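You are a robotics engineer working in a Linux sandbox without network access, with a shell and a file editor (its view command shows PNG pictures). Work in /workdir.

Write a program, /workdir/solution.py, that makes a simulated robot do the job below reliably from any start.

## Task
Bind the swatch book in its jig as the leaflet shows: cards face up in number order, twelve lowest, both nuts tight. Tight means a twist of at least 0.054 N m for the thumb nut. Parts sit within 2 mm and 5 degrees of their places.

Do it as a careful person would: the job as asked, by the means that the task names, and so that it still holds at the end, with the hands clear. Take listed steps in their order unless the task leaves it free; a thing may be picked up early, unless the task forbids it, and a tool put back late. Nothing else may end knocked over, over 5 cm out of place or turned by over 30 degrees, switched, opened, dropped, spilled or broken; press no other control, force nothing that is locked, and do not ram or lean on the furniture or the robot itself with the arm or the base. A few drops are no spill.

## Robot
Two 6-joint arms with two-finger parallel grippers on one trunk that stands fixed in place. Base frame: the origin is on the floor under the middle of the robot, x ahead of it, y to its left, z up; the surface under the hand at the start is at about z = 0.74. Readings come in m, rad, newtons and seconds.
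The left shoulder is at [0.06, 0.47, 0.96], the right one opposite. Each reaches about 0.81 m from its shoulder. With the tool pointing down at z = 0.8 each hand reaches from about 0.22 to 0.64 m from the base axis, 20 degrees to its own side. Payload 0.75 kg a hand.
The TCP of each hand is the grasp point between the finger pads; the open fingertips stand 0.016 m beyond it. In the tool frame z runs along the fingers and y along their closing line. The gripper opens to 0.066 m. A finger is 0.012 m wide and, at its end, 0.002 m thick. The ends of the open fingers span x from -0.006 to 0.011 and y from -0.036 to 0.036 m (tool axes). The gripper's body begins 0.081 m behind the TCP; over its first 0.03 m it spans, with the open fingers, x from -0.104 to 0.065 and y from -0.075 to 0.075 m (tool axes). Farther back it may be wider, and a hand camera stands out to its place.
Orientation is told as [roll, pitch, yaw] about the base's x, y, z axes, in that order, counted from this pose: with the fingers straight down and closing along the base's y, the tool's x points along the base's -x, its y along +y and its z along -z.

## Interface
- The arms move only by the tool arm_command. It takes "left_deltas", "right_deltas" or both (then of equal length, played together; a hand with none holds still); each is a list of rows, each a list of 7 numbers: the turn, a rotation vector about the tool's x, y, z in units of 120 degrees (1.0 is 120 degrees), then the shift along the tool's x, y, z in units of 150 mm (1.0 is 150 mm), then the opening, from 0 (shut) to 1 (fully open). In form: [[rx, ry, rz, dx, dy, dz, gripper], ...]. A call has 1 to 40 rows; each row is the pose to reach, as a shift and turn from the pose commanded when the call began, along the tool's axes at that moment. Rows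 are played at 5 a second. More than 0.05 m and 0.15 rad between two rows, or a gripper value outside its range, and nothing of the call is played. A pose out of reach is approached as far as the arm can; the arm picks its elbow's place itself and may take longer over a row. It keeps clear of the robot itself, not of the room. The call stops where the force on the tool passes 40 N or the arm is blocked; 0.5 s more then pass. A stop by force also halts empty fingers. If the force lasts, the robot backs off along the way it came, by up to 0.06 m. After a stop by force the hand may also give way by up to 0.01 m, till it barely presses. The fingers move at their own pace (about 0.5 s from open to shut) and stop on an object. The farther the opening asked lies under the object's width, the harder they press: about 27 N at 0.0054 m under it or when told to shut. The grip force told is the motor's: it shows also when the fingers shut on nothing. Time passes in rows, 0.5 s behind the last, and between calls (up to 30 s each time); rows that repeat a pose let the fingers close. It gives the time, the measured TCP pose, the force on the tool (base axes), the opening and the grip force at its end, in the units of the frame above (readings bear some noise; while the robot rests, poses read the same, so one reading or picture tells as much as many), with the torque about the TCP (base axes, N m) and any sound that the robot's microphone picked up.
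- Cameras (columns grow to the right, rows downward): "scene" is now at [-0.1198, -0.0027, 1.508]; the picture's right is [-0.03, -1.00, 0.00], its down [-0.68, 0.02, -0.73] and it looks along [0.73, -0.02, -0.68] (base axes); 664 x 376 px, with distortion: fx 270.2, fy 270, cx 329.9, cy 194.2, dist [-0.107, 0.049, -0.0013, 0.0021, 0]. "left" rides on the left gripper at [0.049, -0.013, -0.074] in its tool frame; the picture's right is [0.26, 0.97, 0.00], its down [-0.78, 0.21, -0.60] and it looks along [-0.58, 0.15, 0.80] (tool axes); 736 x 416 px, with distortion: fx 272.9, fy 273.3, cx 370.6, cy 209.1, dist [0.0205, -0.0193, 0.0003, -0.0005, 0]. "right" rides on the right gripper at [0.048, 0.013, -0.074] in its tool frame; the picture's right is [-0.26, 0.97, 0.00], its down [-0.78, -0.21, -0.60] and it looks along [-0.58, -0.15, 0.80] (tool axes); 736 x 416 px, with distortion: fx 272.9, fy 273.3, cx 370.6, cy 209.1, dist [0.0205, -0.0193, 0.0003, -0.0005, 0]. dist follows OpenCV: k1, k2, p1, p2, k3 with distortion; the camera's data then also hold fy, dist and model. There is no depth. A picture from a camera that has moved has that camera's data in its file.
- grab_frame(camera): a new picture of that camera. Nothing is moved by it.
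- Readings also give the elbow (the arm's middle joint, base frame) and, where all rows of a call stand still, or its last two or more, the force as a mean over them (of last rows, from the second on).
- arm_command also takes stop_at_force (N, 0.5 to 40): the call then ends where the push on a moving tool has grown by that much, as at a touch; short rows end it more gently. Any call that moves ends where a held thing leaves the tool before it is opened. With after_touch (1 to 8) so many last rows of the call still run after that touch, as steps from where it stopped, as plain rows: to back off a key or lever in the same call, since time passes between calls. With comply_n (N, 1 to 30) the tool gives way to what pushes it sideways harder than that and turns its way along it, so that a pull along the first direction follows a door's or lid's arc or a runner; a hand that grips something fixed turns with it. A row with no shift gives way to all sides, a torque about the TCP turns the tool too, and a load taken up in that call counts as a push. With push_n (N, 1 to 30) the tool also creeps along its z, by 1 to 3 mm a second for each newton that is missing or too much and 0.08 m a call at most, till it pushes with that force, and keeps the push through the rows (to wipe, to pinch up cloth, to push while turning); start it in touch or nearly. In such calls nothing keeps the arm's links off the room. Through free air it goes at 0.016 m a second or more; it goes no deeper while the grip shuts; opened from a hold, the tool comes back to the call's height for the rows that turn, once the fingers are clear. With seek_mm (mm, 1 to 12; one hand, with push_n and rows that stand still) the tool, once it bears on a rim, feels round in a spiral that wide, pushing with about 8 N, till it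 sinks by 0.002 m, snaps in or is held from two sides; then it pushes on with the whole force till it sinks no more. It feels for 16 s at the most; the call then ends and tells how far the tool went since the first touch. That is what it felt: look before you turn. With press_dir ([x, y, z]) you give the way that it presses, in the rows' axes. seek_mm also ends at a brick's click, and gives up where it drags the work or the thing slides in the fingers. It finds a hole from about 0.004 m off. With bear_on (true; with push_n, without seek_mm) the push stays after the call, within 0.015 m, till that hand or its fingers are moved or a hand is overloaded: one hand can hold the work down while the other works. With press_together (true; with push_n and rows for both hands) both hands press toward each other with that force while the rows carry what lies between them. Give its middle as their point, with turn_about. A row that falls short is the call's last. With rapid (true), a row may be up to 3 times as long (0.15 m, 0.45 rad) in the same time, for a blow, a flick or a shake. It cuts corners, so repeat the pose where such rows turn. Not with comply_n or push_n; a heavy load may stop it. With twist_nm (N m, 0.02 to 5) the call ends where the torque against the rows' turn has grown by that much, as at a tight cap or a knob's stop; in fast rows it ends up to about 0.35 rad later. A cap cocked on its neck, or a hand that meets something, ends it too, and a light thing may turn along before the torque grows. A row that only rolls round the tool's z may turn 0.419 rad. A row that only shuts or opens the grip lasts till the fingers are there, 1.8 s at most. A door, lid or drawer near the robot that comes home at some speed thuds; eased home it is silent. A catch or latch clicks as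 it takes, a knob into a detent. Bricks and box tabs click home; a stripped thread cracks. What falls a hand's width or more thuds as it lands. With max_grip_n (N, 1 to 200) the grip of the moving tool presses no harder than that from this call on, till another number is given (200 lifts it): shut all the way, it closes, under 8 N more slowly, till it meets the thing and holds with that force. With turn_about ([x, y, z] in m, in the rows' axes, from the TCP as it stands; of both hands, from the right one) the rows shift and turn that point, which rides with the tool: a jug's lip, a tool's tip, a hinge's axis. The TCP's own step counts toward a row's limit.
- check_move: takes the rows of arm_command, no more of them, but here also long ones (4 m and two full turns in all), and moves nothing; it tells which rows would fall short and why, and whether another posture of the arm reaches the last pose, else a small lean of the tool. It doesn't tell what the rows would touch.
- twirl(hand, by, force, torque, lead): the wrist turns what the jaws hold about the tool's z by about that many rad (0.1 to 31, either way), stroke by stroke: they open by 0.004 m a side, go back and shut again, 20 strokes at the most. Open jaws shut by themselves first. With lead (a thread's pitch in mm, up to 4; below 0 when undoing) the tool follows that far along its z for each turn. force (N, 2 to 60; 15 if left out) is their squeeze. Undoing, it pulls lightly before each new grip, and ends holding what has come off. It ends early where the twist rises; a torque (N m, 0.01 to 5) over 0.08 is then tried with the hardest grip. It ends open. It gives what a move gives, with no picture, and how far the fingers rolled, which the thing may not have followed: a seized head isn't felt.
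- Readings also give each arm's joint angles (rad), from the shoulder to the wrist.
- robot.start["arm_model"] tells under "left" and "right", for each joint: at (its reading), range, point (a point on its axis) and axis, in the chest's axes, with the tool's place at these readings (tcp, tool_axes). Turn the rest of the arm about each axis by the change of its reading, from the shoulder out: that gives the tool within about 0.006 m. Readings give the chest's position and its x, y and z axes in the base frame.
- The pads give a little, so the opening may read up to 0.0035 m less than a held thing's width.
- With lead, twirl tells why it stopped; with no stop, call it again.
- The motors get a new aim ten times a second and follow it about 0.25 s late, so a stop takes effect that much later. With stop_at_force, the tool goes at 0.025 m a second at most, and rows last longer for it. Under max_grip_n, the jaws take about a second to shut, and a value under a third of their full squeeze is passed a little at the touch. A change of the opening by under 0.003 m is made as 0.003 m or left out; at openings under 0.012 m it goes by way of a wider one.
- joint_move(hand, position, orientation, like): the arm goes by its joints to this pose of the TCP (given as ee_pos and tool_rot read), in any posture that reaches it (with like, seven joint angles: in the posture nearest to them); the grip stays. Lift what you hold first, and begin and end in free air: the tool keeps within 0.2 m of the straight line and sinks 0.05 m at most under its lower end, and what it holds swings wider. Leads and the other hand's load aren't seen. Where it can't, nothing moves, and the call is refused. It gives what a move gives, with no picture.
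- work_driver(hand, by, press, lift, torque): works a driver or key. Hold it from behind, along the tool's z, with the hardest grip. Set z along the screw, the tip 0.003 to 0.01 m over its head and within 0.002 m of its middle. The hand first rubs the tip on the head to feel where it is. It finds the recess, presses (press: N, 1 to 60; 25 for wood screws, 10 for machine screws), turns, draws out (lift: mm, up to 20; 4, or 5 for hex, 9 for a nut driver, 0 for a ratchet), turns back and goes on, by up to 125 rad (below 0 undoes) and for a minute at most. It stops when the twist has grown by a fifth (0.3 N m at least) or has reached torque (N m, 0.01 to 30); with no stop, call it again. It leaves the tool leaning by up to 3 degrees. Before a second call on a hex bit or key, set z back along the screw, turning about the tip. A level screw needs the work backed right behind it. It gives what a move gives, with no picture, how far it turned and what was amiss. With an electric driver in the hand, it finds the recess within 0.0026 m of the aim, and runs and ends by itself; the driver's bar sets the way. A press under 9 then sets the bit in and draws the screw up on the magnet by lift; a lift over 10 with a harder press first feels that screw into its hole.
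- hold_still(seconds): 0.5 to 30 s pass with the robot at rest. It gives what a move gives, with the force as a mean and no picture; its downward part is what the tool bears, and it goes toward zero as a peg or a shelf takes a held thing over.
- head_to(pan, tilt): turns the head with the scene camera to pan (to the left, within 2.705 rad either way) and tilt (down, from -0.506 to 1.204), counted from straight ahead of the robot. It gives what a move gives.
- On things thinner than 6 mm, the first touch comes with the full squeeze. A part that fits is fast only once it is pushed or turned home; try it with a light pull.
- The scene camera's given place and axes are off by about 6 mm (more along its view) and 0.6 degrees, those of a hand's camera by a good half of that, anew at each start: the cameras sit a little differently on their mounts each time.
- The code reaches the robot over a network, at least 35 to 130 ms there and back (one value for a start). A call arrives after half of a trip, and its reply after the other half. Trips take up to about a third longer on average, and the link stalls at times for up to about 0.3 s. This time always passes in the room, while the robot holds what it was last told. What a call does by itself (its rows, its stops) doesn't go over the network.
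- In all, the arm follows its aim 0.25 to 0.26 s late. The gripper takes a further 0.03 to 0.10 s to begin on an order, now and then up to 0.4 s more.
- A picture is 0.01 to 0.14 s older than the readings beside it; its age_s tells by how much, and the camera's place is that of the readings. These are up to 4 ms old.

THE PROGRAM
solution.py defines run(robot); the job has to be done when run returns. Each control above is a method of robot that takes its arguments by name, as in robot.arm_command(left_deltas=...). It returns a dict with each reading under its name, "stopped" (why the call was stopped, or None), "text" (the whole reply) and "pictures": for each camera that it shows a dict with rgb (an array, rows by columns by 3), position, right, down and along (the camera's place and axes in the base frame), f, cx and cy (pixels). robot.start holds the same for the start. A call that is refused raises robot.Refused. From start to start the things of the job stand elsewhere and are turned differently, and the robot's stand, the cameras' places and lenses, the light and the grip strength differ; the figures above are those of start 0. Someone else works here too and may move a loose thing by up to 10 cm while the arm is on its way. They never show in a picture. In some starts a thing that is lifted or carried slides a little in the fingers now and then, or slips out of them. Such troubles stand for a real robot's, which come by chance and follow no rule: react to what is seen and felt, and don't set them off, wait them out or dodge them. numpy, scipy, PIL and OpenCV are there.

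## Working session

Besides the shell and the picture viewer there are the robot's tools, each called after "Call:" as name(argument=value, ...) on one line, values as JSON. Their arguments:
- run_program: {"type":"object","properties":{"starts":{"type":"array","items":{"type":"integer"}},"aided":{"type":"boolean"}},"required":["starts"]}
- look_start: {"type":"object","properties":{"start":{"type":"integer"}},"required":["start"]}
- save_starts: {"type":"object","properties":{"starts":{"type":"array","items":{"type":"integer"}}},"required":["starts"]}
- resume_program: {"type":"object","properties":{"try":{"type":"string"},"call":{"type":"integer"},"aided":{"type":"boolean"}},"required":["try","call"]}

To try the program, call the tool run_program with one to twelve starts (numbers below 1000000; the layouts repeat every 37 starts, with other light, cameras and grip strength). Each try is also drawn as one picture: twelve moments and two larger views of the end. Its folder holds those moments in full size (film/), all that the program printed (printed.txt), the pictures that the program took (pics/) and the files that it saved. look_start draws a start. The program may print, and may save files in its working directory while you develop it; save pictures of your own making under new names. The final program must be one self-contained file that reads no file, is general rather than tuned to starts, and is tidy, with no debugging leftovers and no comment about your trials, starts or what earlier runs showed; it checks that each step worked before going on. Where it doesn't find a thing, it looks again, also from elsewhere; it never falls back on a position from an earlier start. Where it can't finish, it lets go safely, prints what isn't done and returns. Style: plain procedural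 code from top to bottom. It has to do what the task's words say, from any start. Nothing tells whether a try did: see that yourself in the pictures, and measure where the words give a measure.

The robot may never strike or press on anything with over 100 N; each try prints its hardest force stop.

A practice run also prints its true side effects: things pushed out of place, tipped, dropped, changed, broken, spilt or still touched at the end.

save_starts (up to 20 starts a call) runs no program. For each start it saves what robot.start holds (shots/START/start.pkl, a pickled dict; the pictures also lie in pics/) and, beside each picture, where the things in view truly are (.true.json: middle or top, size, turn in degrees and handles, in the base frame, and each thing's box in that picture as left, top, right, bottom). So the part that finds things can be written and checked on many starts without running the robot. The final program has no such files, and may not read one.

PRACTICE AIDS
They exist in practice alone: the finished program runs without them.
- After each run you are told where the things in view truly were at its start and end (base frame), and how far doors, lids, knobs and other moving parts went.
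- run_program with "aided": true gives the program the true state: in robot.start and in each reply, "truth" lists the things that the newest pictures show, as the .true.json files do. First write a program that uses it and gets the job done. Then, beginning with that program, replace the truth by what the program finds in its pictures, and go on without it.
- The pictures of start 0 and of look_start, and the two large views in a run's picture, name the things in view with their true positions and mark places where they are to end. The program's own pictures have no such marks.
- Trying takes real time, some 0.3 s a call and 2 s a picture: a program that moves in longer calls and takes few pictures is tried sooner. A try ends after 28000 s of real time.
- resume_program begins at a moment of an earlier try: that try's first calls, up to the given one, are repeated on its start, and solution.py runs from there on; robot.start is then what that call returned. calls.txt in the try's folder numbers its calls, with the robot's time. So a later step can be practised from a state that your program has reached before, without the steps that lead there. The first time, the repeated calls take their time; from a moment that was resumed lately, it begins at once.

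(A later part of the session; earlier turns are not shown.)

Call:
run_program(starts=[197,172,180,164], aided=true)

```text
start 197: the program ran to its end; ended at 344 s after 176 calls; force stops 0; side effects: none; picture: runs/040_start197/film.png
truly, at the start (base frame, m): binding jig middle [0.535, -0.09, 0.757], turned -90.0 degrees; back cover middle [0.742, -0.407, 0.77], turned -160.0 degrees; lemon yellow swatch card middle [0.557, 0.136, 0.755], turned -95.0 degrees; ochre swatch card middle [0.49, -0.268, 0.755], turned -91.0 degrees; orange swatch card middle [0.407, 0.3, 0.755], turned -95.0 degrees; scarlet swatch card middle [0.639, 0.128, 0.755], turned -95.0 degrees; rose swatch card middle [0.569, -0.419, 0.755], turned -91.0 degrees; violet swatch card middle [0.489, 0.292, 0.755], turned -95.0 degrees; ultramarine swatch card middle [0.487, -0.418, 0.755], turned -91.0 degrees; turquoise swatch card middle [0.57, 0.285, 0.755], turned -95.0 degrees; sap green swatch card middle [0.394, 0.15, 0.755], turned -95.0 degrees; burnt sienna swatch card middle [0.572, -0.269, 0.755], turned -91.0 degrees; slate grey swatch card middle [0.652, 0.278, 0.755], turned -95.0 degrees; lamp black swatch card middle [0.475, 0.143, 0.755], turned -95.0 degrees; front cover middle [0.654, -0.271, 0.755], turned -91.0 degrees; spine bar middle [0.428, 0.041, 0.742], turned 164.0 degrees
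truly, at the end (base frame, m): binding jig middle [0.619, -0.05, 0.757], turned -91.0 degrees; back cover middle [0.742, -0.407, 0.77], turned -160.0 degrees; lemon yellow swatch card middle [0.557, 0.136, 0.755], turned -95.0 degrees; ochre swatch card middle [0.49, -0.268, 0.755], turned -91.0 degrees; orange swatch card middle [0.407, 0.3, 0.755], turned -95.0 degrees; scarlet swatch card middle [0.639, 0.128, 0.755], turned -95.0 degrees; rose swatch card middle [0.569, -0.419, 0.755], turned -91.0 degrees; violet swatch card middle [0.489, 0.292, 0.755], turned -95.0 degrees; ultramarine swatch card middle [0.487, -0.418, 0.755], turned -91.0 degrees; turquoise swatch card middle [0.57, 0.285, 0.755], turned -95.0 degrees; sap green swatch card middle [0.394, 0.15, 0.755], turned -95.0 degrees; burnt sienna swatch card middle [0.572, -0.269, 0.755], turned -91.0 degrees; slate grey swatch card middle [0.652, 0.278, 0.755], turned -95.0 degrees; lamp black swatch card middle [0.475, 0.143, 0.755], turned -95.0 degrees; front cover middle [0.654, -0.271, 0.755], turned -91.0 degrees; spine bar middle [0.405, -0.211, 0.748], turned 89.0 degrees
the fingers have missed the jig; trying again
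there is no way to take the jig; trying again
there is no way to take the jig; trying again
book.Trouble: there is no way to take the jig

start 172: the program ran to its end; ended at 1689 s after 1100 calls; force stops 0; side effects: none; picture: runs/040_start172/film.png
truly, at the start (base frame, m): binding jig middle [0.435, 0.01, 0.757], turned -90.0 degrees; back cover middle [0.575, -0.342, 0.777], turned 38.0 degrees; lemon yellow swatch card middle [0.456, 0.198, 0.755], turned -91.0 degrees; ochre swatch card middle [0.383, -0.183, 0.755], turned -92.0 degrees; orange swatch card middle [0.294, 0.351, 0.755], turned -91.0 degrees; scarlet swatch card middle [0.538, 0.197, 0.755], turned -91.0 degrees; rose swatch card middle [0.458, -0.336, 0.755], turned -92.0 degrees; violet swatch card middle [0.376, 0.35, 0.755], turned -91.0 degrees; ultramarine swatch card middle [0.376, -0.333, 0.755], turned -92.0 degrees; turquoise swatch card middle [0.458, 0.348, 0.755], turned -91.0 degrees; sap green swatch card middle [0.292, 0.201, 0.755], turned -91.0 degrees; burnt sienna swatch card middle [0.465, -0.186, 0.755], turned -92.0 degrees; slate grey swatch card middle [0.54, 0.347, 0.755], turned -91.0 degrees; lamp black swatch card middle [0.374, 0.2, 0.755], turned -91.0 degrees; front cover middle [0.547, -0.19, 0.755], turned -92.0 degrees; spine bar middle [0.572, -0.094, 0.745], turned 167.0 degrees
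truly, at the end (base frame, m): binding jig middle [0.431, 0.013, 0.757], turned -88.0 degrees; back cover middle [0.43, 0.014, 0.799], turned -91.0 degrees; lemon yellow swatch card middle [0.431, 0.014, 0.808], turned -90.0 degrees; ochre swatch card middle [0.43, 0.014, 0.805], turned -90.0 degrees; orange swatch card middle [0.429, 0.014, 0.803], turned -91.0 degrees; scarlet swatch card middle [0.428, 0.014, 0.8], turned -92.0 degrees; rose swatch card middle [0.428, 0.014, 0.797], turned -92.0 degrees; violet swatch card middle [0.428, 0.014, 0.794], turned -92.0 degrees; ultramarine swatch card middle [0.427, 0.014, 0.791], turned -92.0 degrees; sap green swatch card middle [0.429, 0.014, 0.785], turned -91.0 degrees; burnt sienna swatch card middle [0.428, 0.014, 0.782], turned -91.0 degrees; lamp black swatch card middle [0.428, 0.013, 0.777], turned -91.0 degrees; front cover middle [0.431, 0.014, 0.811], turned -90.0 degrees; spine bar middle [0.432, 0.068, 0.813], turned 90.0 degrees; thumb nut middle [0.45, 0.068, 0.82], turned 104.0 degrees; thumb nut middle [0.414, 0.069, 0.823], turned 89.0 degrees
the fingers have missed the first nut; trying again
the first nut is not on its post; trying again
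there is no way to take the book; trying again
there is no way to take the book; trying again
book.Trouble: there is no way to take the book

start 180: the program ran to its end; ended at 1983 s after 1257 calls; force stops 0; side effects: none; picture: runs/040_start180/film.png
truly, at the start (base frame, m): binding jig middle [0.535, -0.04, 0.757], turned -90.0 degrees; back cover middle [0.718, -0.335, 0.775], turned 171.0 degrees; lemon yellow swatch card middle [0.562, 0.141, 0.755], turned -91.0 degrees; ochre swatch card middle [0.484, -0.231, 0.755], turned -90.0 degrees; orange swatch card middle [0.401, 0.295, 0.755], turned -91.0 degrees; scarlet swatch card middle [0.644, 0.14, 0.755], turned -91.0 degrees; rose swatch card middle [0.566, -0.381, 0.755], turned -90.0 degrees; violet swatch card middle [0.483, 0.293, 0.755], turned -91.0 degrees; ultramarine swatch card middle [0.484, -0.381, 0.755], turned -90.0 degrees; turquoise swatch card middle [0.565, 0.291, 0.755], turned -91.0 degrees; sap green swatch card middle [0.398, 0.145, 0.755], turned -91.0 degrees; burnt sienna swatch card middle [0.566, -0.231, 0.755], turned -90.0 degrees; slate grey swatch card middle [0.647, 0.29, 0.755], turned -91.0 degrees; lamp black swatch card middle [0.48, 0.143, 0.755], turned -91.0 degrees; front cover middle [0.648, -0.231, 0.755], turned -90.0 degrees; spine bar middle [0.512, -0.418, 0.759], turned 134.0 degrees
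truly, at the end (base frame, m): binding jig middle [0.538, -0.024, 0.757], turned -88.0 degrees; back cover middle [0.537, -0.024, 0.795], turned -88.0 degrees; lemon yellow swatch card middle [0.536, -0.024, 0.804], turned -89.0 degrees; ochre swatch card middle [0.536, -0.024, 0.801], turned -89.0 degrees; orange swatch card middle [0.537, -0.024, 0.798], turned -88.0 degrees; scarlet swatch card middle [0.537, -0.024, 0.795], turned -88.0 degrees; rose swatch card middle [0.537, -0.024, 0.793], turned -88.0 degrees; violet swatch card middle [0.537, -0.024, 0.79], turned -88.0 degrees; ultramarine swatch card middle [0.537, -0.024, 0.787], turned -88.0 degrees; turquoise swatch card middle [0.537, -0.024, 0.784], turned -88.0 degrees; sap green swatch card middle [0.537, -0.024, 0.781], turned -88.0 degrees; burnt sienna swatch card middle [0.537, -0.024, 0.778], turned -88.0 degrees; slate grey swatch card middle [0.537, -0.024, 0.775], turned -88.0 degrees; lamp black swatch card middle [0.537, -0.024, 0.772], turned -88.0 degrees; front cover middle [0.536, -0.024, 0.807], turned -89.0 degrees; spine bar middle [0.535, 0.03, 0.811], turned -89.0 degrees
stopped in row 8 (right hand): the held thing left the tool; trying again
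stopped in row 8 (right hand): the held thing left the tool; trying again
stopped in row 6 (left hand): the held thing left the tool; trying again
the hand does not show the card 9 as it should; trying again
DONE

start 164: the program ran to its end; ended at 2068 s after 1316 calls; force stops 0; side effects: none; picture: runs/040_start164/film.png
truly, at the start (base frame, m): binding jig middle [0.535, 0.01, 0.757], turned -90.0 degrees; back cover middle [0.713, -0.391, 0.77], turned -90.0 degrees; lemon yellow swatch card middle [0.55, 0.233, 0.755], turned -91.0 degrees; ochre swatch card middle [0.486, -0.202, 0.755], turned -91.0 degrees; orange swatch card middle [0.388, 0.385, 0.755], turned -91.0 degrees; scarlet swatch card middle [0.632, 0.232, 0.755], turned -91.0 degrees; rose swatch card middle [0.564, -0.354, 0.755], turned -91.0 degrees; violet swatch card middle [0.47, 0.384, 0.755], turned -91.0 degrees; ultramarine swatch card middle [0.482, -0.352, 0.755], turned -91.0 degrees; turquoise swatch card middle [0.552, 0.383, 0.755], turned -91.0 degrees; sap green swatch card middle [0.386, 0.235, 0.755], turned -91.0 degrees; burnt sienna swatch card middle [0.568, -0.204, 0.755], turned -91.0 degrees; slate grey swatch card middle [0.634, 0.382, 0.755], turned -91.0 degrees; lamp black swatch card middle [0.468, 0.234, 0.755], turned -91.0 degrees; front cover middle [0.65, -0.206, 0.755], turned -91.0 degrees; spine bar middle [0.533, -0.441, 0.745], turned -75.0 degrees
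truly, at the end (base frame, m): binding jig middle [0.419, 0.028, 0.757], turned -85.0 degrees; back cover middle [0.412, 0.026, 0.798], turned -93.0 degrees; lemon yellow swatch card middle [0.412, 0.026, 0.808], turned -91.0 degrees; ochre swatch card middle [0.412, 0.026, 0.805], turned -91.0 degrees; orange swatch card middle [0.412, 0.026, 0.802], turned -91.0 degrees; rose swatch card middle [0.413, 0.026, 0.796], turned -91.0 degrees; violet swatch card middle [0.412, 0.026, 0.793], turned -93.0 degrees; ultramarine swatch card middle [0.412, 0.025, 0.79], turned -93.0 degrees; turquoise swatch card middle [0.411, 0.026, 0.788], turned -93.0 degrees; burnt sienna swatch card middle [0.411, 0.025, 0.782], turned -93.0 degrees; lamp black swatch card middle [0.412, 0.025, 0.776], turned -93.0 degrees; front cover middle [0.412, 0.027, 0.811], turned -91.0 degrees; spine bar middle [0.413, 0.081, 0.812], turned -91.0 degrees; thumb nut middle [0.432, 0.081, 0.821], turned -47.0 degrees; thumb nut middle [0.396, 0.082, 0.82], turned -146.0 degrees; cover rest middle [0.459, -0.274, 0.747], turned -92.0 degrees
stopped in row 9 (left hand): the held thing left the tool; trying again
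the fingers have missed the spine bar; trying again
the first nut is not where it was; trying again
the second nut is not where it was; trying again
the front cover is not where it was; trying again
the front cover is not where it was; trying again
book.Trouble: the front cover is not where it was
```

```bash
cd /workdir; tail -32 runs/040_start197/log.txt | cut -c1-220
```

```text
[124 244s r199 v55] CHECKPOINT upset real 199s
[131 260s r208 v57] close jig 0.00 s0.12/0.12/0.84 [ 0.53 -0.09  0.76]  true [619. -50.  17.] y89.0 t0
[135 268s r213 v59] close jig 0.97 s0.99/0.99/1.00 [618.91 -54.22  17.26] y88.6 t0.3  true [619. -50.  17.] y89.0 t0
[135 268s r215 v59] TAKE spine bar right cost2.2 lean20 at [ 0.    0.   -2.39] w18 o32
[138 278s r220 v60] sight spine bar True s1.00/1.00/1.00 [429.02  37.65   4.  ] y162.9 t0.0 d [ 0.03 -0.3   0.  ]  true [428.  41.   2.] y-16.0 t0 
[141 283s r222 v60] lower 1 [-0.86 -1.32  0.32]
[144 285s r226 v61] inhand s0.92/0.92/0.58 d [-0.09 -0.04  0.2 ] [ 0.11 -0.66 -0.05] open 16.9 F22.3
[146 290s r231 v62] inhand s0.95/0.95/0.58 d [0.19 0.07 1.28] [ 0.02  1.38 -0.12] open 16.9 F22.0
[151 295s r238 v62] lower 2 [ 0.08 -1.42  0.33]
[154 298s r240 v63] sight spine bar True s0.99/0.99/0.96 [ 403.11 -214.07   10.  ] y88.7 t0.0 d [ 0.03 -0.02  0.  ]  true [ 405. -211.    8.] y-91.0 t0 
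[159 309s r247 v65] close jig 0.97 s0.97/0.97/0.83 [618.2  -53.8   17.82] y88.7 t0.2  true [619. -50.  17.] y89.0 t0
[159 309s r247 v65] TROUBLE there is no way to take the jig; trying again
[159 309s r247 v65] CHECKPOINT upset real 247s
[163 317s r252 v67] close jig 0.97 s0.97/0.97/0.81 [618.24 -53.58  17.73] y88.7 t0.2  true [619. -50.  17.] y89.0 t0
[167 325s r257 v69] close jig 0.98 s0.98/0.98/0.82 [618.06 -53.78  17.62] y88.7 t0.1  true [619. -50.  17.] y89.0 t0
[167 325s r257 v69] TROUBLE there is no way to take the jig; trying again
[167 325s r257 v69] CHECKPOINT upset real 257s
[171 332s r262 v71] close jig 0.97 s0.97/0.97/0.83 [618.28 -53.91  17.81] y88.7 t0.1  true [619. -50.  17.] y89.0 t0
[175 340s r267 v73] close jig 0.96 s0.96/0.96/0.83 [618.07 -53.66  17.96] y88.7 t0.1  true [619. -50.  17.] y89.0 t0
[175 340s r267 v73] Traceback (most recent call last):
  File "solution.py", line 12, in run
    persist(job,job.jig,draw_jig,attempts=4);checkpoint(job,'drawn')
    ~~~~~~~^^^^^^^^^^^^^^^^^^^^^^^^^^^^^^^^^
  File "/workdir/book.py", line 1603, in persist
    return step(job, *arguments)
  File "/workdir/book.py", line 1975, in draw_jig
    drag(job, job.jig, (-jig_draw(job), 0))
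    ~~~~^^^^^^^^^^^^^^^^^^^^^^^^^^^^^^^^^^^
  File "/workdir/book.py", line 1939, in drag
    raise Trouble(f"there is no way to take the {thing.name}")
book.Trouble: there is no way to take the jig
```

```bash
cd /workdir; awk '/CHECKPOINT spine bar/{f=1} f' runs/040_start172/log.txt | cut -c1-200 | head -150
```

```text
[609 946s r1035 v146] CHECKPOINT spine bar real 1035s
[612 956s r1040 v147] sight front cover True s1.00/1.00/0.82 [426.38   8.17  68.53] y90.1 t0.0 d [-0.5  -0.89  0.  ]  true [434.   9.  67.] y90.0 t0 
[612 956s r1040 v147] sight jig True s0.88/0.88/0.83 [427.54   9.51  18.23] y90.1 t0.2 d [ 1.71 -0.01 -0.06]  true [435.  10.  17.] y90.0 t0 
[614 964s r1044 v148] sight front cover True s1.00/1.00/0.83 [427.02   9.04  68.53] y90.2 t0.0 d [0.65 0.87 0.  ]  true [434.   9.  67.] y90.0 t0 
[614 964s r1044 v148] sight jig True s1.00/1.00/0.71 [427.71   9.91  18.25] y90.2 t0.3 d [0.17 0.41 0.02]  true [435.  10.  17.] y90.0 t0 
[614 964s r1044 v148] POCKET [ 1.1  -0.93] -0.0
[614 964s r1044 v148] TAKE front cover left cost1.2 lean5 at [ 25.     0.   -41.59] w56 o66
[616 969s r1048 v149] sight front cover True s0.99/0.99/0.83 [426.54   8.17  68.53] y90.1 t0.0 d [-0.49 -0.87  0.  ]  true [434.   9.  67.] y90.0 t0 
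[618 973s r1050 v149] settle 1 calls [ 0.25 -0.31  0.59]
[619 977s r1052 v149] lower 1 [-2.07  2.57 -2.81]
[626 985s r1135 v149] settle 6 calls [-0.1   0.63 -0.1 ]
[630 991s r1145 v150] sight front cover True s0.99/0.99/0.83 [426.84   7.04  68.53] y90.2 t0.0 d [-0.63 -2.23  0.  ]  true [435.   8.  67.] y90.0 t0 
[630 991s r1145 v150] sight jig True s0.87/0.87/0.80 [427.15   8.33  18.15] y90.5 t0.2 d [-0.56 -1.59 -0.11]  true [435.   9.  17.] y90.0 t0 
[632 998s r1149 v151] sight front cover True s0.99/0.99/0.83 [427.67   7.93  68.53] y90.2 t0.0 d [0.83 0.88 0.  ]  true [435.   8.  67.] y90.0 t0 
[632 998s r1149 v151] sight jig True s1.00/1.00/0.70 [427.52   8.63  18.07] y90.5 t0.4 d [ 0.37  0.31 -0.08]  true [435.   9.  17.] y90.0 t0 
[632 998s r1149 v151] POCKET [ 0.99 -0.08] 0.3
[632 998s r1149 v151] CHECKPOINT squared real 1149s
[632 998s r1150 v151] TAKE first nut right cost1.4 lean20 at [ 0.47  0.81 -6.23] w14 o28
[635 1009s r1156 v152] sight first nut True s0.97/0.97/1.00 [ 257.75 -451.93   10.67] y-0.0 t0.0 d [-0.66 -0.67 -0.24]  
[639 1014s r1159 v152] settle 3 calls [-0.44  0.38 -0.18]
[640 1016s r1160 v152] lower 1 [ 1.6   1.63 -0.12]
[643 1019s r1163 v153] inhand s0.96/0.96/0.40 d [-0.32  0.37  0.  ] [ 0.08 -0.12 -0.  ] open 14.1 F12.2
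[645 1028s r1171 v154] inhand s0.89/0.89/0.41 d [ 0.2  -0.42  0.  ] [-0.01  0.09  0.  ] open 14.1 F12.7
[648 1032s r1176 v154] lower 1 [ 0.1  -1.32 -0.22]
[651 1035s r1200 v155] sight first nut True s0.90/0.90/1.00 [427.68  20.23  78.45] y-179.9 t0.1 d [-0.05 -0.93 -0.08]  
[651 1035s r1200 v155] TAKE first nut left cost2.1 lean0 at [-0.17 -0.98 -7.5 ] w14 o28
[654 1044s r1204 v156] sight first nut True s0.94/0.94/1.00 [427.58  18.61  78.45] y-179.9 t0.1 d [-0.1  -1.61 -0.01]  
[664 1056s r1208 v156] slow left 2.7 2.7 1.3 3.2 1.8 2.8 2.4 2.6 1.1 q [[0.04, -0.13, -0.29, 0.27, -0.14, 0.06], [0.07, 0.5, -0.5, 0.02, 0.88, 0.09], [0.06, -0.29, 0.68, -0.02, -0.33, 0.11], [0.03, 0.
[664 1056s r1208 v156] settle 9 calls [ 0.31 -0.09 -2.55]
[666 1059s r1211 v156] lower 2 [ 0.48 -0.41 -0.11]
[669 1062s r1245 v157] inhand s0.87/0.81/0.43 d [-0.26 -0.01  0.  ] [0.02 0.05 0.  ] open 14.1 F12.3
[672 1073s r1255 v158] inhand s0.86/0.80/0.43 d [0.   0.09 0.  ] [ 0.04  0.01 -0.  ] open 14.1 F12.3
[672 1073s r1255 v158] posts True d [-0.53 -3.4  -0.  ] y89.8 z30.9 0.71/0.7 0.34/0.7 0.34/0.8 0.21/0.8 0.72/0.6
[685 1088s r1308 v158] slow left 3.6 2.2 2.2 1.3 3.3 2.0 0.7 1.7 1.6 0.6 q [[-0.0, -0.48, 1.12, 0.1, -0.37, -0.02], [-0.01, -0.35, 1.0, -0.1, -0.7, -0.06], [-0.02, -0.03, 0.45, 0.21, -0.11, 0.04], [-0
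[685 1088s r1308 v158] settle 10 calls [-0.41 -0.27  0.7 ]
[688 1092s r1340 v158] roll 0.8 twist 0.06 dz 1.4 nut [407.51  63.3   90.61] y-14.8 t0.3
[689 1092s r1342 v159] inhand s0.94/0.94/0.47 d [0.59 0.2  0.  ] [ 0.02 -0.   -0.  ] open 14.1 F16.3
[691 1094s r1355 v160] inhand s0.91/0.91/0.47 d [ 0.2  -0.03  0.  ] [-0.   -0.03  0.  ] open 14.1 F15.6
[691 1094s r1355 v160] PULL True [ 1.1  -0.42  4.49]
[703 1109s r1377 v160] rollback drift [ 0.2   0.22 -4.06] bias [ 0.   -0.36 -0.89  0.12  0.35 -0.  ]
[714 1122s r1383 v161] slow left 2.5 2.7 1.7 1.4 0.8 7.1 2.0 2.5 1.4 0.7 q [[0.1, 0.56, -1.5, -0.16, 1.24, -0.3], [0.1, -0.06, -0.73, -0.17, 0.54, 0.23], [-0.05, -0.12, -0.32, 0.15, 0.18, 0.25], [-0.0
[714 1122s r1383 v161] settle 10 calls [-0.58  0.38 -0.08]
[716 1123s r1389 v161] gripnut s0.97/0.97/1.00 d [-0.27  0.44  0.  ] in tool [-1.17  0.57]
[717 1127s r1416 v161] turn seat 83.9 idle 0.060 [0.07] nut [407.05  63.31  88.17] y-0.0 t0.0 tips 84.3->83.7 xy [ 1.33 -0.9 ] open 13.8 F32.7
[720 1132s r1432 v161] rollback drift [7.76 1.91 7.25] bias [ 0.67 -0.38  1.03  0.25 -1.06 -0.05]
[737 1158s r1626 v162] slow left 9.7 3.8 8.2 8.1 4.5 4.1 4.1 6.8 6.6 5.0 4.2 4.0 4.5 5.2 5.2 4.6 q [[-0.6, -0.9, -0.27, -0.2, -0.67, 0.1], [-0.04, -1.18, 0.36, 0.18, 0.02, -0.03], [-0.37, -0.41, -1.16
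[737 1158s r1626 v162] settle 16 calls [ 0.83 -2.78  8.78]
[739 1160s r1642 v162] TROUBLE the fingers have missed the first nut; trying again
[739 1160s r1642 v162] CHECKPOINT upset real 1642s
[745 1176s r1662 v164] close front cover 0.80 s0.80/0.80/0.33 [427.59   6.66  68.53] y91.3 t0.0  true [435.   6.  67.] y91.0 t0
[754 1191s r1703 v164] rollback drift [-17.78  -7.24 -20.72] bias [-0.28  0.74 -0.44  0.06  0.18  0.13]
[755 1191s r1705 v165] TROUBLE the first nut is not on its post; trying again
[755 1191s r1705 v165] CHECKPOINT upset real 1705s
[761 1206s r1727 v167] close front cover 0.96 s0.98/0.98/0.59 [427.73   8.06  68.53] y90.5 t0.0  true [435.   8.  67.] y90.0 t0
[763 1210s r1729 v168] BOARD left board [-0.26 -0.41] 0.1
[767 1218s r1737 v170] close first nut 0.83 s0.89/0.89/1.00 [408.61  61.74  89.23] y-0.0 t0.1 
[776 1235s r1745 v170] rollback drift [  2.47   1.08 -10.96] bias [-0.13 -0.06 -0.69  0.19  0.21  0.13]
[787 1248s r1766 v171] slow left 3.7 6.1 2.6 3.4 0.9 3.4 10.2 2.1 3.3 0.9 q [[0.23, 0.33, -1.17, 0.17, 0.9, 0.08], [-0.62, -0.09, -0.35, -0.0, 0.13, -0.06], [0.06, 0.81, -0.33, -0.06, 0.16, 0.11], [-0
[787 1248s r1766 v171] settle 10 calls [-0.02  0.91 -0.33]
[789 1250s r1773 v171] gripnut s0.85/0.85/0.77 d [-0.25  0.48  0.  ] in tool [-1.45  0.05]
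[790 1253s r1800 v171] turn seat 83.9 idle 0.055 [0.1] nut [408.35  62.22  88.52] y0.0 t0.0 tips 83.9->82.8 xy [ 1.64 -1.59] open 13.8 F33.1
[793 1258s r1811 v171] rollback drift [ 2.34 -3.97  0.53] bias [ 0.17 -1.05  0.85  0.12 -0.5   0.1 ]
[801 1266s r1816 v172] settle 7 calls [ 0.31 -0.13 -0.26]
[803 1269s r1822 v172] gripnut s0.87/0.87/1.00 d [-1.03  0.05  0.  ] in tool [-0.47  0.27]
[804 1272s r1853 v172] turn seat 83.9 idle 0.070 [0.06] nut [408.96  60.68  87.81] y-0.0 t0.0 tips 82.2->81.5 xy [-0.1   0.12] open 13.5 F32.7
[807 1278s r1862 v172] rollback drift [-1.07 -2.49 -0.62] bias [ 0.15 -1.03  0.97  0.09 -0.44  0.  ]
[813 1283s r1866 v173] settle 5 calls [-0.15  0.52 -0.13]
[815 1285s r1872 v173] gripnut s0.88/0.88/1.00 d [-0.77  0.17  0.  ] in tool [0.12 0.22]
[816 1288s r1897 v173] turn seat 83.9 idle 0.065 [0.08] nut [408.09  60.97  87.09] y-0.0 t0.0 tips 80.2->79.5 xy [-1.45  0.99] open 13.8 F33.0
[819 1293s r1905 v173] rollback drift [-1.79 -0.16 -2.78] bias [ 0.13 -1.15  0.71  0.2  -0.42 -0.06]
[824 1298s r1908 v174] settle 4 calls [ 0.01 -0.38  0.57]
[826 1300s r1912 v174] gripnut s0.88/0.88/1.00 d [-0.4  -0.02  0.  ] in tool [-0.35 -0.07]
[827 1303s r1938 v174] turn seat 83.9 idle 0.070 [0.08] nut [406.23  61.94  86.38] y-0.0 t0.0 tips 79.6->78.9 xy [-1.03 -0.14] open 13.8 F32.9
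[830 1308s r1944 v174] rollback drift [-0.88 -3.08 -0.21] bias [ 0.11 -1.14  1.08  0.1  -0.65 -0.09]
[836 1313s r1948 v175] settle 5 calls [-0.01  0.53  0.09]
[838 1315s r1953 v175] gripnut s0.90/0.90/1.00 d [0.48 0.4  0.  ] in tool [ 1.14 -0.16]
[839 1319s r1980 v175] turn seat 83.9 idle 0.070 [0.08] nut [405.68  62.19  85.67] y-0.0 t0.0 tips 78.6->78.1 xy [-1.73  0.69] open 13.5 F32.7
[842 1324s r1987 v175] rollback drift [-0.14 -2.76  1.57] bias [ 0.09 -1.1   1.4   0.23 -0.92 -0.13]
[851 1332s r1992 v176] settle 8 calls [-0.51  0.48 -0.49]
[853 1334s r1996 v176] gripnut s0.87/0.87/1.00 d [ 0.36 -0.09  0.  ] in tool [ 0.72 -0.24]
[857 1339s r2040 v176] turn seat 83.9 idle 0.070 [0.07 0.1  0.12 0.27] nut [404.32  62.79  85.1 ] y-0.0 t0.0 tips 77.5->77.9 xy [-2.57 -0.1 ] open 13.8 F32.4
[860 1343s r2050 v176] rollback drift [-0.96 -1.05 -3.17] bias [ 0.29 -0.9   0.4   0.09 -0.28 -0.04]
[869 1351s r2063 v177] settle 8 calls [ 0.29 -0.59 -0.13]
[871 1353s r2069 v177] gripnut s0.87/0.87/1.00 d [1.93 1.94 0.  ] in tool [ 0.28 -0.27]
[875 1357s r2105 v177] turn seat 83.9 idle 0.079 [0.25 0.18 0.22 0.28] nut [403.68  64.63  85.  ] y-0.0 t0.0 tips 78.1->79.7 xy [0.52 0.76] open 13.8 F33.2
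[878 1360s r2111 v177] CHECKPOINT first nut real 2111s
[878 1360s r2112 v177] TAKE second nut right cost1.5 lean20 at [-0.94  0.   -5.55] w14 o28
[881 1368s r2116 v178] sight second nut True s0.96/0.96/1.00 [ 217.55 -352.4    10.26] y0.0 t0.1 d [-0.09 -0.07 -0.1 ]  
[887 1375s r2121 v178] settle 5 calls [ 0.25 -0.98 -0.15]
[889 1378s r2122 v178] lower 2 [ 1.18  1.17 -0.76]
[892 1381s r2126 v179] inhand s0.95/0.95/0.49 d [ 0.32 -0.11  0.  ] [0.01 0.   0.  ] open 14.1 F16.0
[894 1386s r2132 v180] inhand s0.96/0.96/0.49 d [-0.23 -0.04  0.  ] [ 0.02 -0.05  0.  ] open 14.1 F15.9
[897 1390s r2139 v180] lower 1 [ 0.6  -0.13 -0.66]
[900 1393s r2179 v181] sight second nut True s0.96/0.96/1.00 [423.49  25.14  78.48] y-90.1 t0.0 d [-0.3  -0.96 -0.05]  
[900 1393s r2180 v181] TAKE second nut left cost2.1 lean0 at [-0.5  -0.87 -7.5 ] w14 o28
[903 1403s r2185 v182] sight second nut True s0.94/0.94/1.00 [424.16  24.66  78.54] y-90.1 t0.0 d [ 0.67 -0.47  0.06]  
[907 1408s r2188 v182] settle 3 calls [ 0.77 -0.51 -0.37]
[908 1410s r2194 v182] lower 1 [-0.89  1.   -0.4 ]
[911 1413s r2238 v183] inhand s0.92/0.92/0.38 d [-0.06  0.01  0.  ] [ 0.04  0.04 -0.  ] open 14.1 F15.3
[913 1420s r2245 v184] inhand s0.91/0.91/0.38 d [-0.08 -0.11  0.  ] [ 0.03  0.02 -0.  ] open 14.1 F16.1
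[913 1420s r2245 v184] posts True d [-1.3  -3.55 -0.  ] y91.3 z30.9 0.89/0.8 0.39/0.7 0.34/0.8 0.27/0.8 0.91/0.8
[926 1434s r2266 v184] slow left 0.9 1.1 1.5 1.5 5.2 2.5 1.5 0.9 2.1 0.6 q [[-0.02, 0.02, 0.03, -0.0, 0.18, -0.11], [0.01, -0.04, -0.12, -0.09, -0.07, 0.02], [-0.04, 0.03, -0.2, 0.3, 0.62, -0.28], [-0
[926 1434s r2266 v184] settle 10 calls [ 0.48 -0.28 -0.68]
[929 1438s r2303 v184] roll 0.8 twist 0.04 dz -0.2 nut [438.61  66.85  89.29] y8.3 t0.4
[930 1438s r2305 v185] inhand s0.93/0.93/0.40 d [0.24 0.33 0.  ] [ 0.04  0.03 -0.  ] open 14.1 F15.7
[932 1440s r2319 v186] inhand s0.88/0.88/0.40 d [0.18 0.07 0.  ] [ 0.01 -0.01 -0.  ] open 14.1 F15.8
[932 1440s r2319 v186] PULL True [-0.19 -0.91  4.53]
[944 1454s r2355 v186] rollback drift [ 0.52  0.46 -5.59] bias [ 0.18 -0.85 -0.18  0.23 -0.02  0.2 ]
[956 1468s r2363 v187] slow left 2.3 2.6 1.4 0.9 3.6 3.9 3.0 2.5 2.8 1.8 0.3 q [[0.03, 0.18, -0.99, 0.2, 0.8, 0.08], [0.03, -0.13, -0.59, -0.11, 0.37, 0.08], [0.06, 0.24, -0.38, 0.09, 0.1, 0.04], [0.0
[956 1468s r2363 v187] settle 11 calls [-0.05  0.18  0.43]
[958 1470s r2368 v187] gripnut s0.93/0.93/1.00 d [-0.71  0.17  0.  ] in tool [-2.22  1.18]
[959 1473s r2402 v187] turn seat 83.9 idle 0.059 [0.06] nut [438.56  66.87  88.17] y-0.0 t0.0 tips 85.6->85.0 xy [ 2.73 -1.59] open 13.8 F32.8
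[962 1478s r2410 v187] rollback drift [-0.64 -1.25 -5.95] bias [ 0.13 -1.5   1.05  0.25 -0.69  0.09]
[973 1489s r2419 v188] slow left 1.7 2.9 2.6 2.8 0.9 1.3 1.2 1.1 1.3 1.0 q [[-0.12, -0.45, 0.09, 0.22, -0.01, 0.02], [0.14, -0.34, -0.11, -0.01, -0.18, 0.12], [-0.15, -0.23, 0.35, -0.04, 0.22, -0.06],
[973 1489s r2419 v188] settle 10 calls [ 0.64 -0.63  1.21]
[975 1491s r2425 v188] gripnut s0.92/0.92/1.00 d [-1.5   0.82  0.  ] in tool [0.26 0.23]
[976 1494s r2459 v188] turn seat 83.9 idle 0.060 [0.06] nut [439.79  66.1   87.46] y-0.0 t0.0 tips 82.1->81.8 xy [-0.96  0.38] open 13.5 F32.9
[979 1499s r2468 v188] rollback drift [-1.23 -2.25 -1.78] bias [ 0.15 -1.49  1.5   0.13 -1.04  0.12]
[986 1506s r2472 v189] settle 6 calls [-0.21  0.51  0.46]
[988 1508s r2479 v189] gripnut s0.93/0.93/1.00 d [0.27 0.27 0.  ] in tool [ 0.58 -0.09]
[989 1511s r2514 v189] turn seat 83.9 idle 0.060 [0.06] nut [439.11  66.74  86.75] y-0.0 t0.0 tips 81.3->80.4 xy [-0.69  1.01] open 13.8 F33.8
[992 1516s r2524 v189] rollback drift [-1.91 -0.3  -5.63] bias [ 0.16 -1.5   1.28  0.12 -0.83  0.08]
[996 1520s r2535 v190] settle 3 calls [ 0.17 -0.15  1.56]
[998 1522s r2541 v190] gripnut s0.87/0.87/1.00 d [-0.15  0.06  0.  ] in tool [-0.43  0.33]
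[999 1525s r2569 v190] turn seat 83.9 idle 0.060 [0.05] nut [438.26  67.82  86.03] y-0.0 t0.0 tips 80.5->79.6 xy [-0.06  0.16] open 13.8 F32.6
[1002 1531s r2578 v190] rollback drift [-1.25 -1.07 -0.88] bias [ 0.17 -1.43  1.49  0.1  -1.03  0.13]
[1012 1539s r2584 v191] slow left 1.4 0.9 1.0 1.4 0.8 1.5 1.0 1.7 0.8 q [[0.03, -0.49, 0.4, -0.08, -0.01, 0.15], [0.0, -0.11, -0.06, 0.01, -0.02, 0.2], [0.01, -0.1, 0.44, -0.06, -0.31, 0.01], [0.01, -
[1012 1539s r2584 v191] settle 9 calls [ 0.07 -0.33  1.85]
[1014 1541s r2591 v191] gripnut s0.88/0.88/1.00 d [-0.2   0.02  0.  ] in tool [-0.45 -0.34]
[1016 1546s r2635 v191] turn seat 83.9 idle 0.059 [0.08 0.05] nut [438.    68.    85.32] y0.0 t0.0 tips 80.7->79.9 xy [ 0.3  -0.41] open 13.8 F32.4
[1019 1551s r2644 v191] rollback drift [ 0.46 -3.5   1.15] bias [ 0.17 -1.38  1.5   0.13 -1.02 -0.07]
[1024 1555s r2658 v192] settle 4 calls [ 0.56 -0.3   0.4 ]
[1026 1557s r2662 v192] gripnut s0.92/0.92/1.00 d [-0.62 -0.09  0.  ] in tool [0.06 0.16]
[1033 1565s r2730 v192] turn seat 83.9 idle 0.059 [0.05 0.07 0.1  0.1  0.02 0.09 0.08] nut [437.69  67.51  84.61] y0.0 t0.0 tips 77.0->81.8 xy [3.45 0.26] open 13.8 F33.1
[1036 1570s r2743 v192] rollback drift [-0.23 -1.65 -1.24] bias [ 0.13 -1.32  1.17  0.15 -0.55 -0.09]
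[1046 1579s r2851 v193] slow left 1.7 2.1 1.0 1.0 0.9 0.9 0.9 0.9 0.9 q [[0.03, -0.51, 0.13, -0.14, 0.13, -0.1], [-0.0, -0.61, 0.4, 0.02, -0.53, 0.17], [0.03, -0.33, 0.13, -0.03, -0.01, -0.02], [0.03,
[1046 1579s r2851 v193] settle 9 calls [ 0.08 -0.29  2.23]
[1048 1581s r2882 v193] gripnut s0.88/0.88/1.00 d [-2.45  3.31  0.  ] in tool [-0.16 -0.13]
[1052 1585s r2934 v193] turn seat 83.9 idle 0.060 [0.08 0.12 0.17 0.19] nut [438.68  71.08  84.36] y0.0 t0.0 tips 80.9->80.9 xy [-0.92 -0.75] open 13.5 F33.2
[1055 1589s r2957 v193] rollback drift [ 1.62  1.71 -4.27] bias [ 0.11 -0.31 -0.06  0.49 -0.2  -0.02]
[1061 1594s r3024 v194] settle 5 calls [-0.09  0.39 -1.02]
[1063 1596s r3039 v194] gripnut s0.89/0.89/1.00 d [ 3.4  -1.29  0.  ] in tool [-0.81 -0.75]
[1068 1601s r3080 v194] turn seat 83.9 idle 0.068 [0.07 0.05 0.13 0.18 0.25] nut [441.16  69.04  84.15] y0.0 t0.0 tips 79.6->80.2 xy [-0.7  -1.18] open 13.8 F33.0
[1071 1605s r3087 v194] CHECKPOINT second nut real 3087s
[1073 1612s r3092 v195] sight front cover True s0.87/0.84/0.70 [422.63   9.32  68.53] y89.6 t0.0 d [-1.17  0.45  0.  ]  true [431.  14.  71.] y90.0 t5 
[1073 1612s r3092 v195] sight jig True s0.87/0.87/0.70 [422.94  12.84  18.06] y92.3 t0.3 d [-0.7   3.26 -0.  ]  true [431.  13.  17.] y92.0 t0 
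[1075 1619s r3097 v196] sight front cover True s0.74/0.71/0.71 [425.91  13.52  68.53] y90.1 t0.0 d [3.28 4.19 0.  ]  true [431.  14.  71.] y90.0 t5 
[1075 1619s r3097 v196] sight jig True s0.89/0.89/0.65 [422.86  13.49  18.14] y92.4 t0.3 d [-0.08  0.65  0.08]  true [431.  13.  17.] y92.0 t0 
[1075 1619s r3097 v196] POCKET [1.75 1.39] 2.5
[1075 1619s r3098 v196] TROUBLE there is no way to take the book; trying again
```

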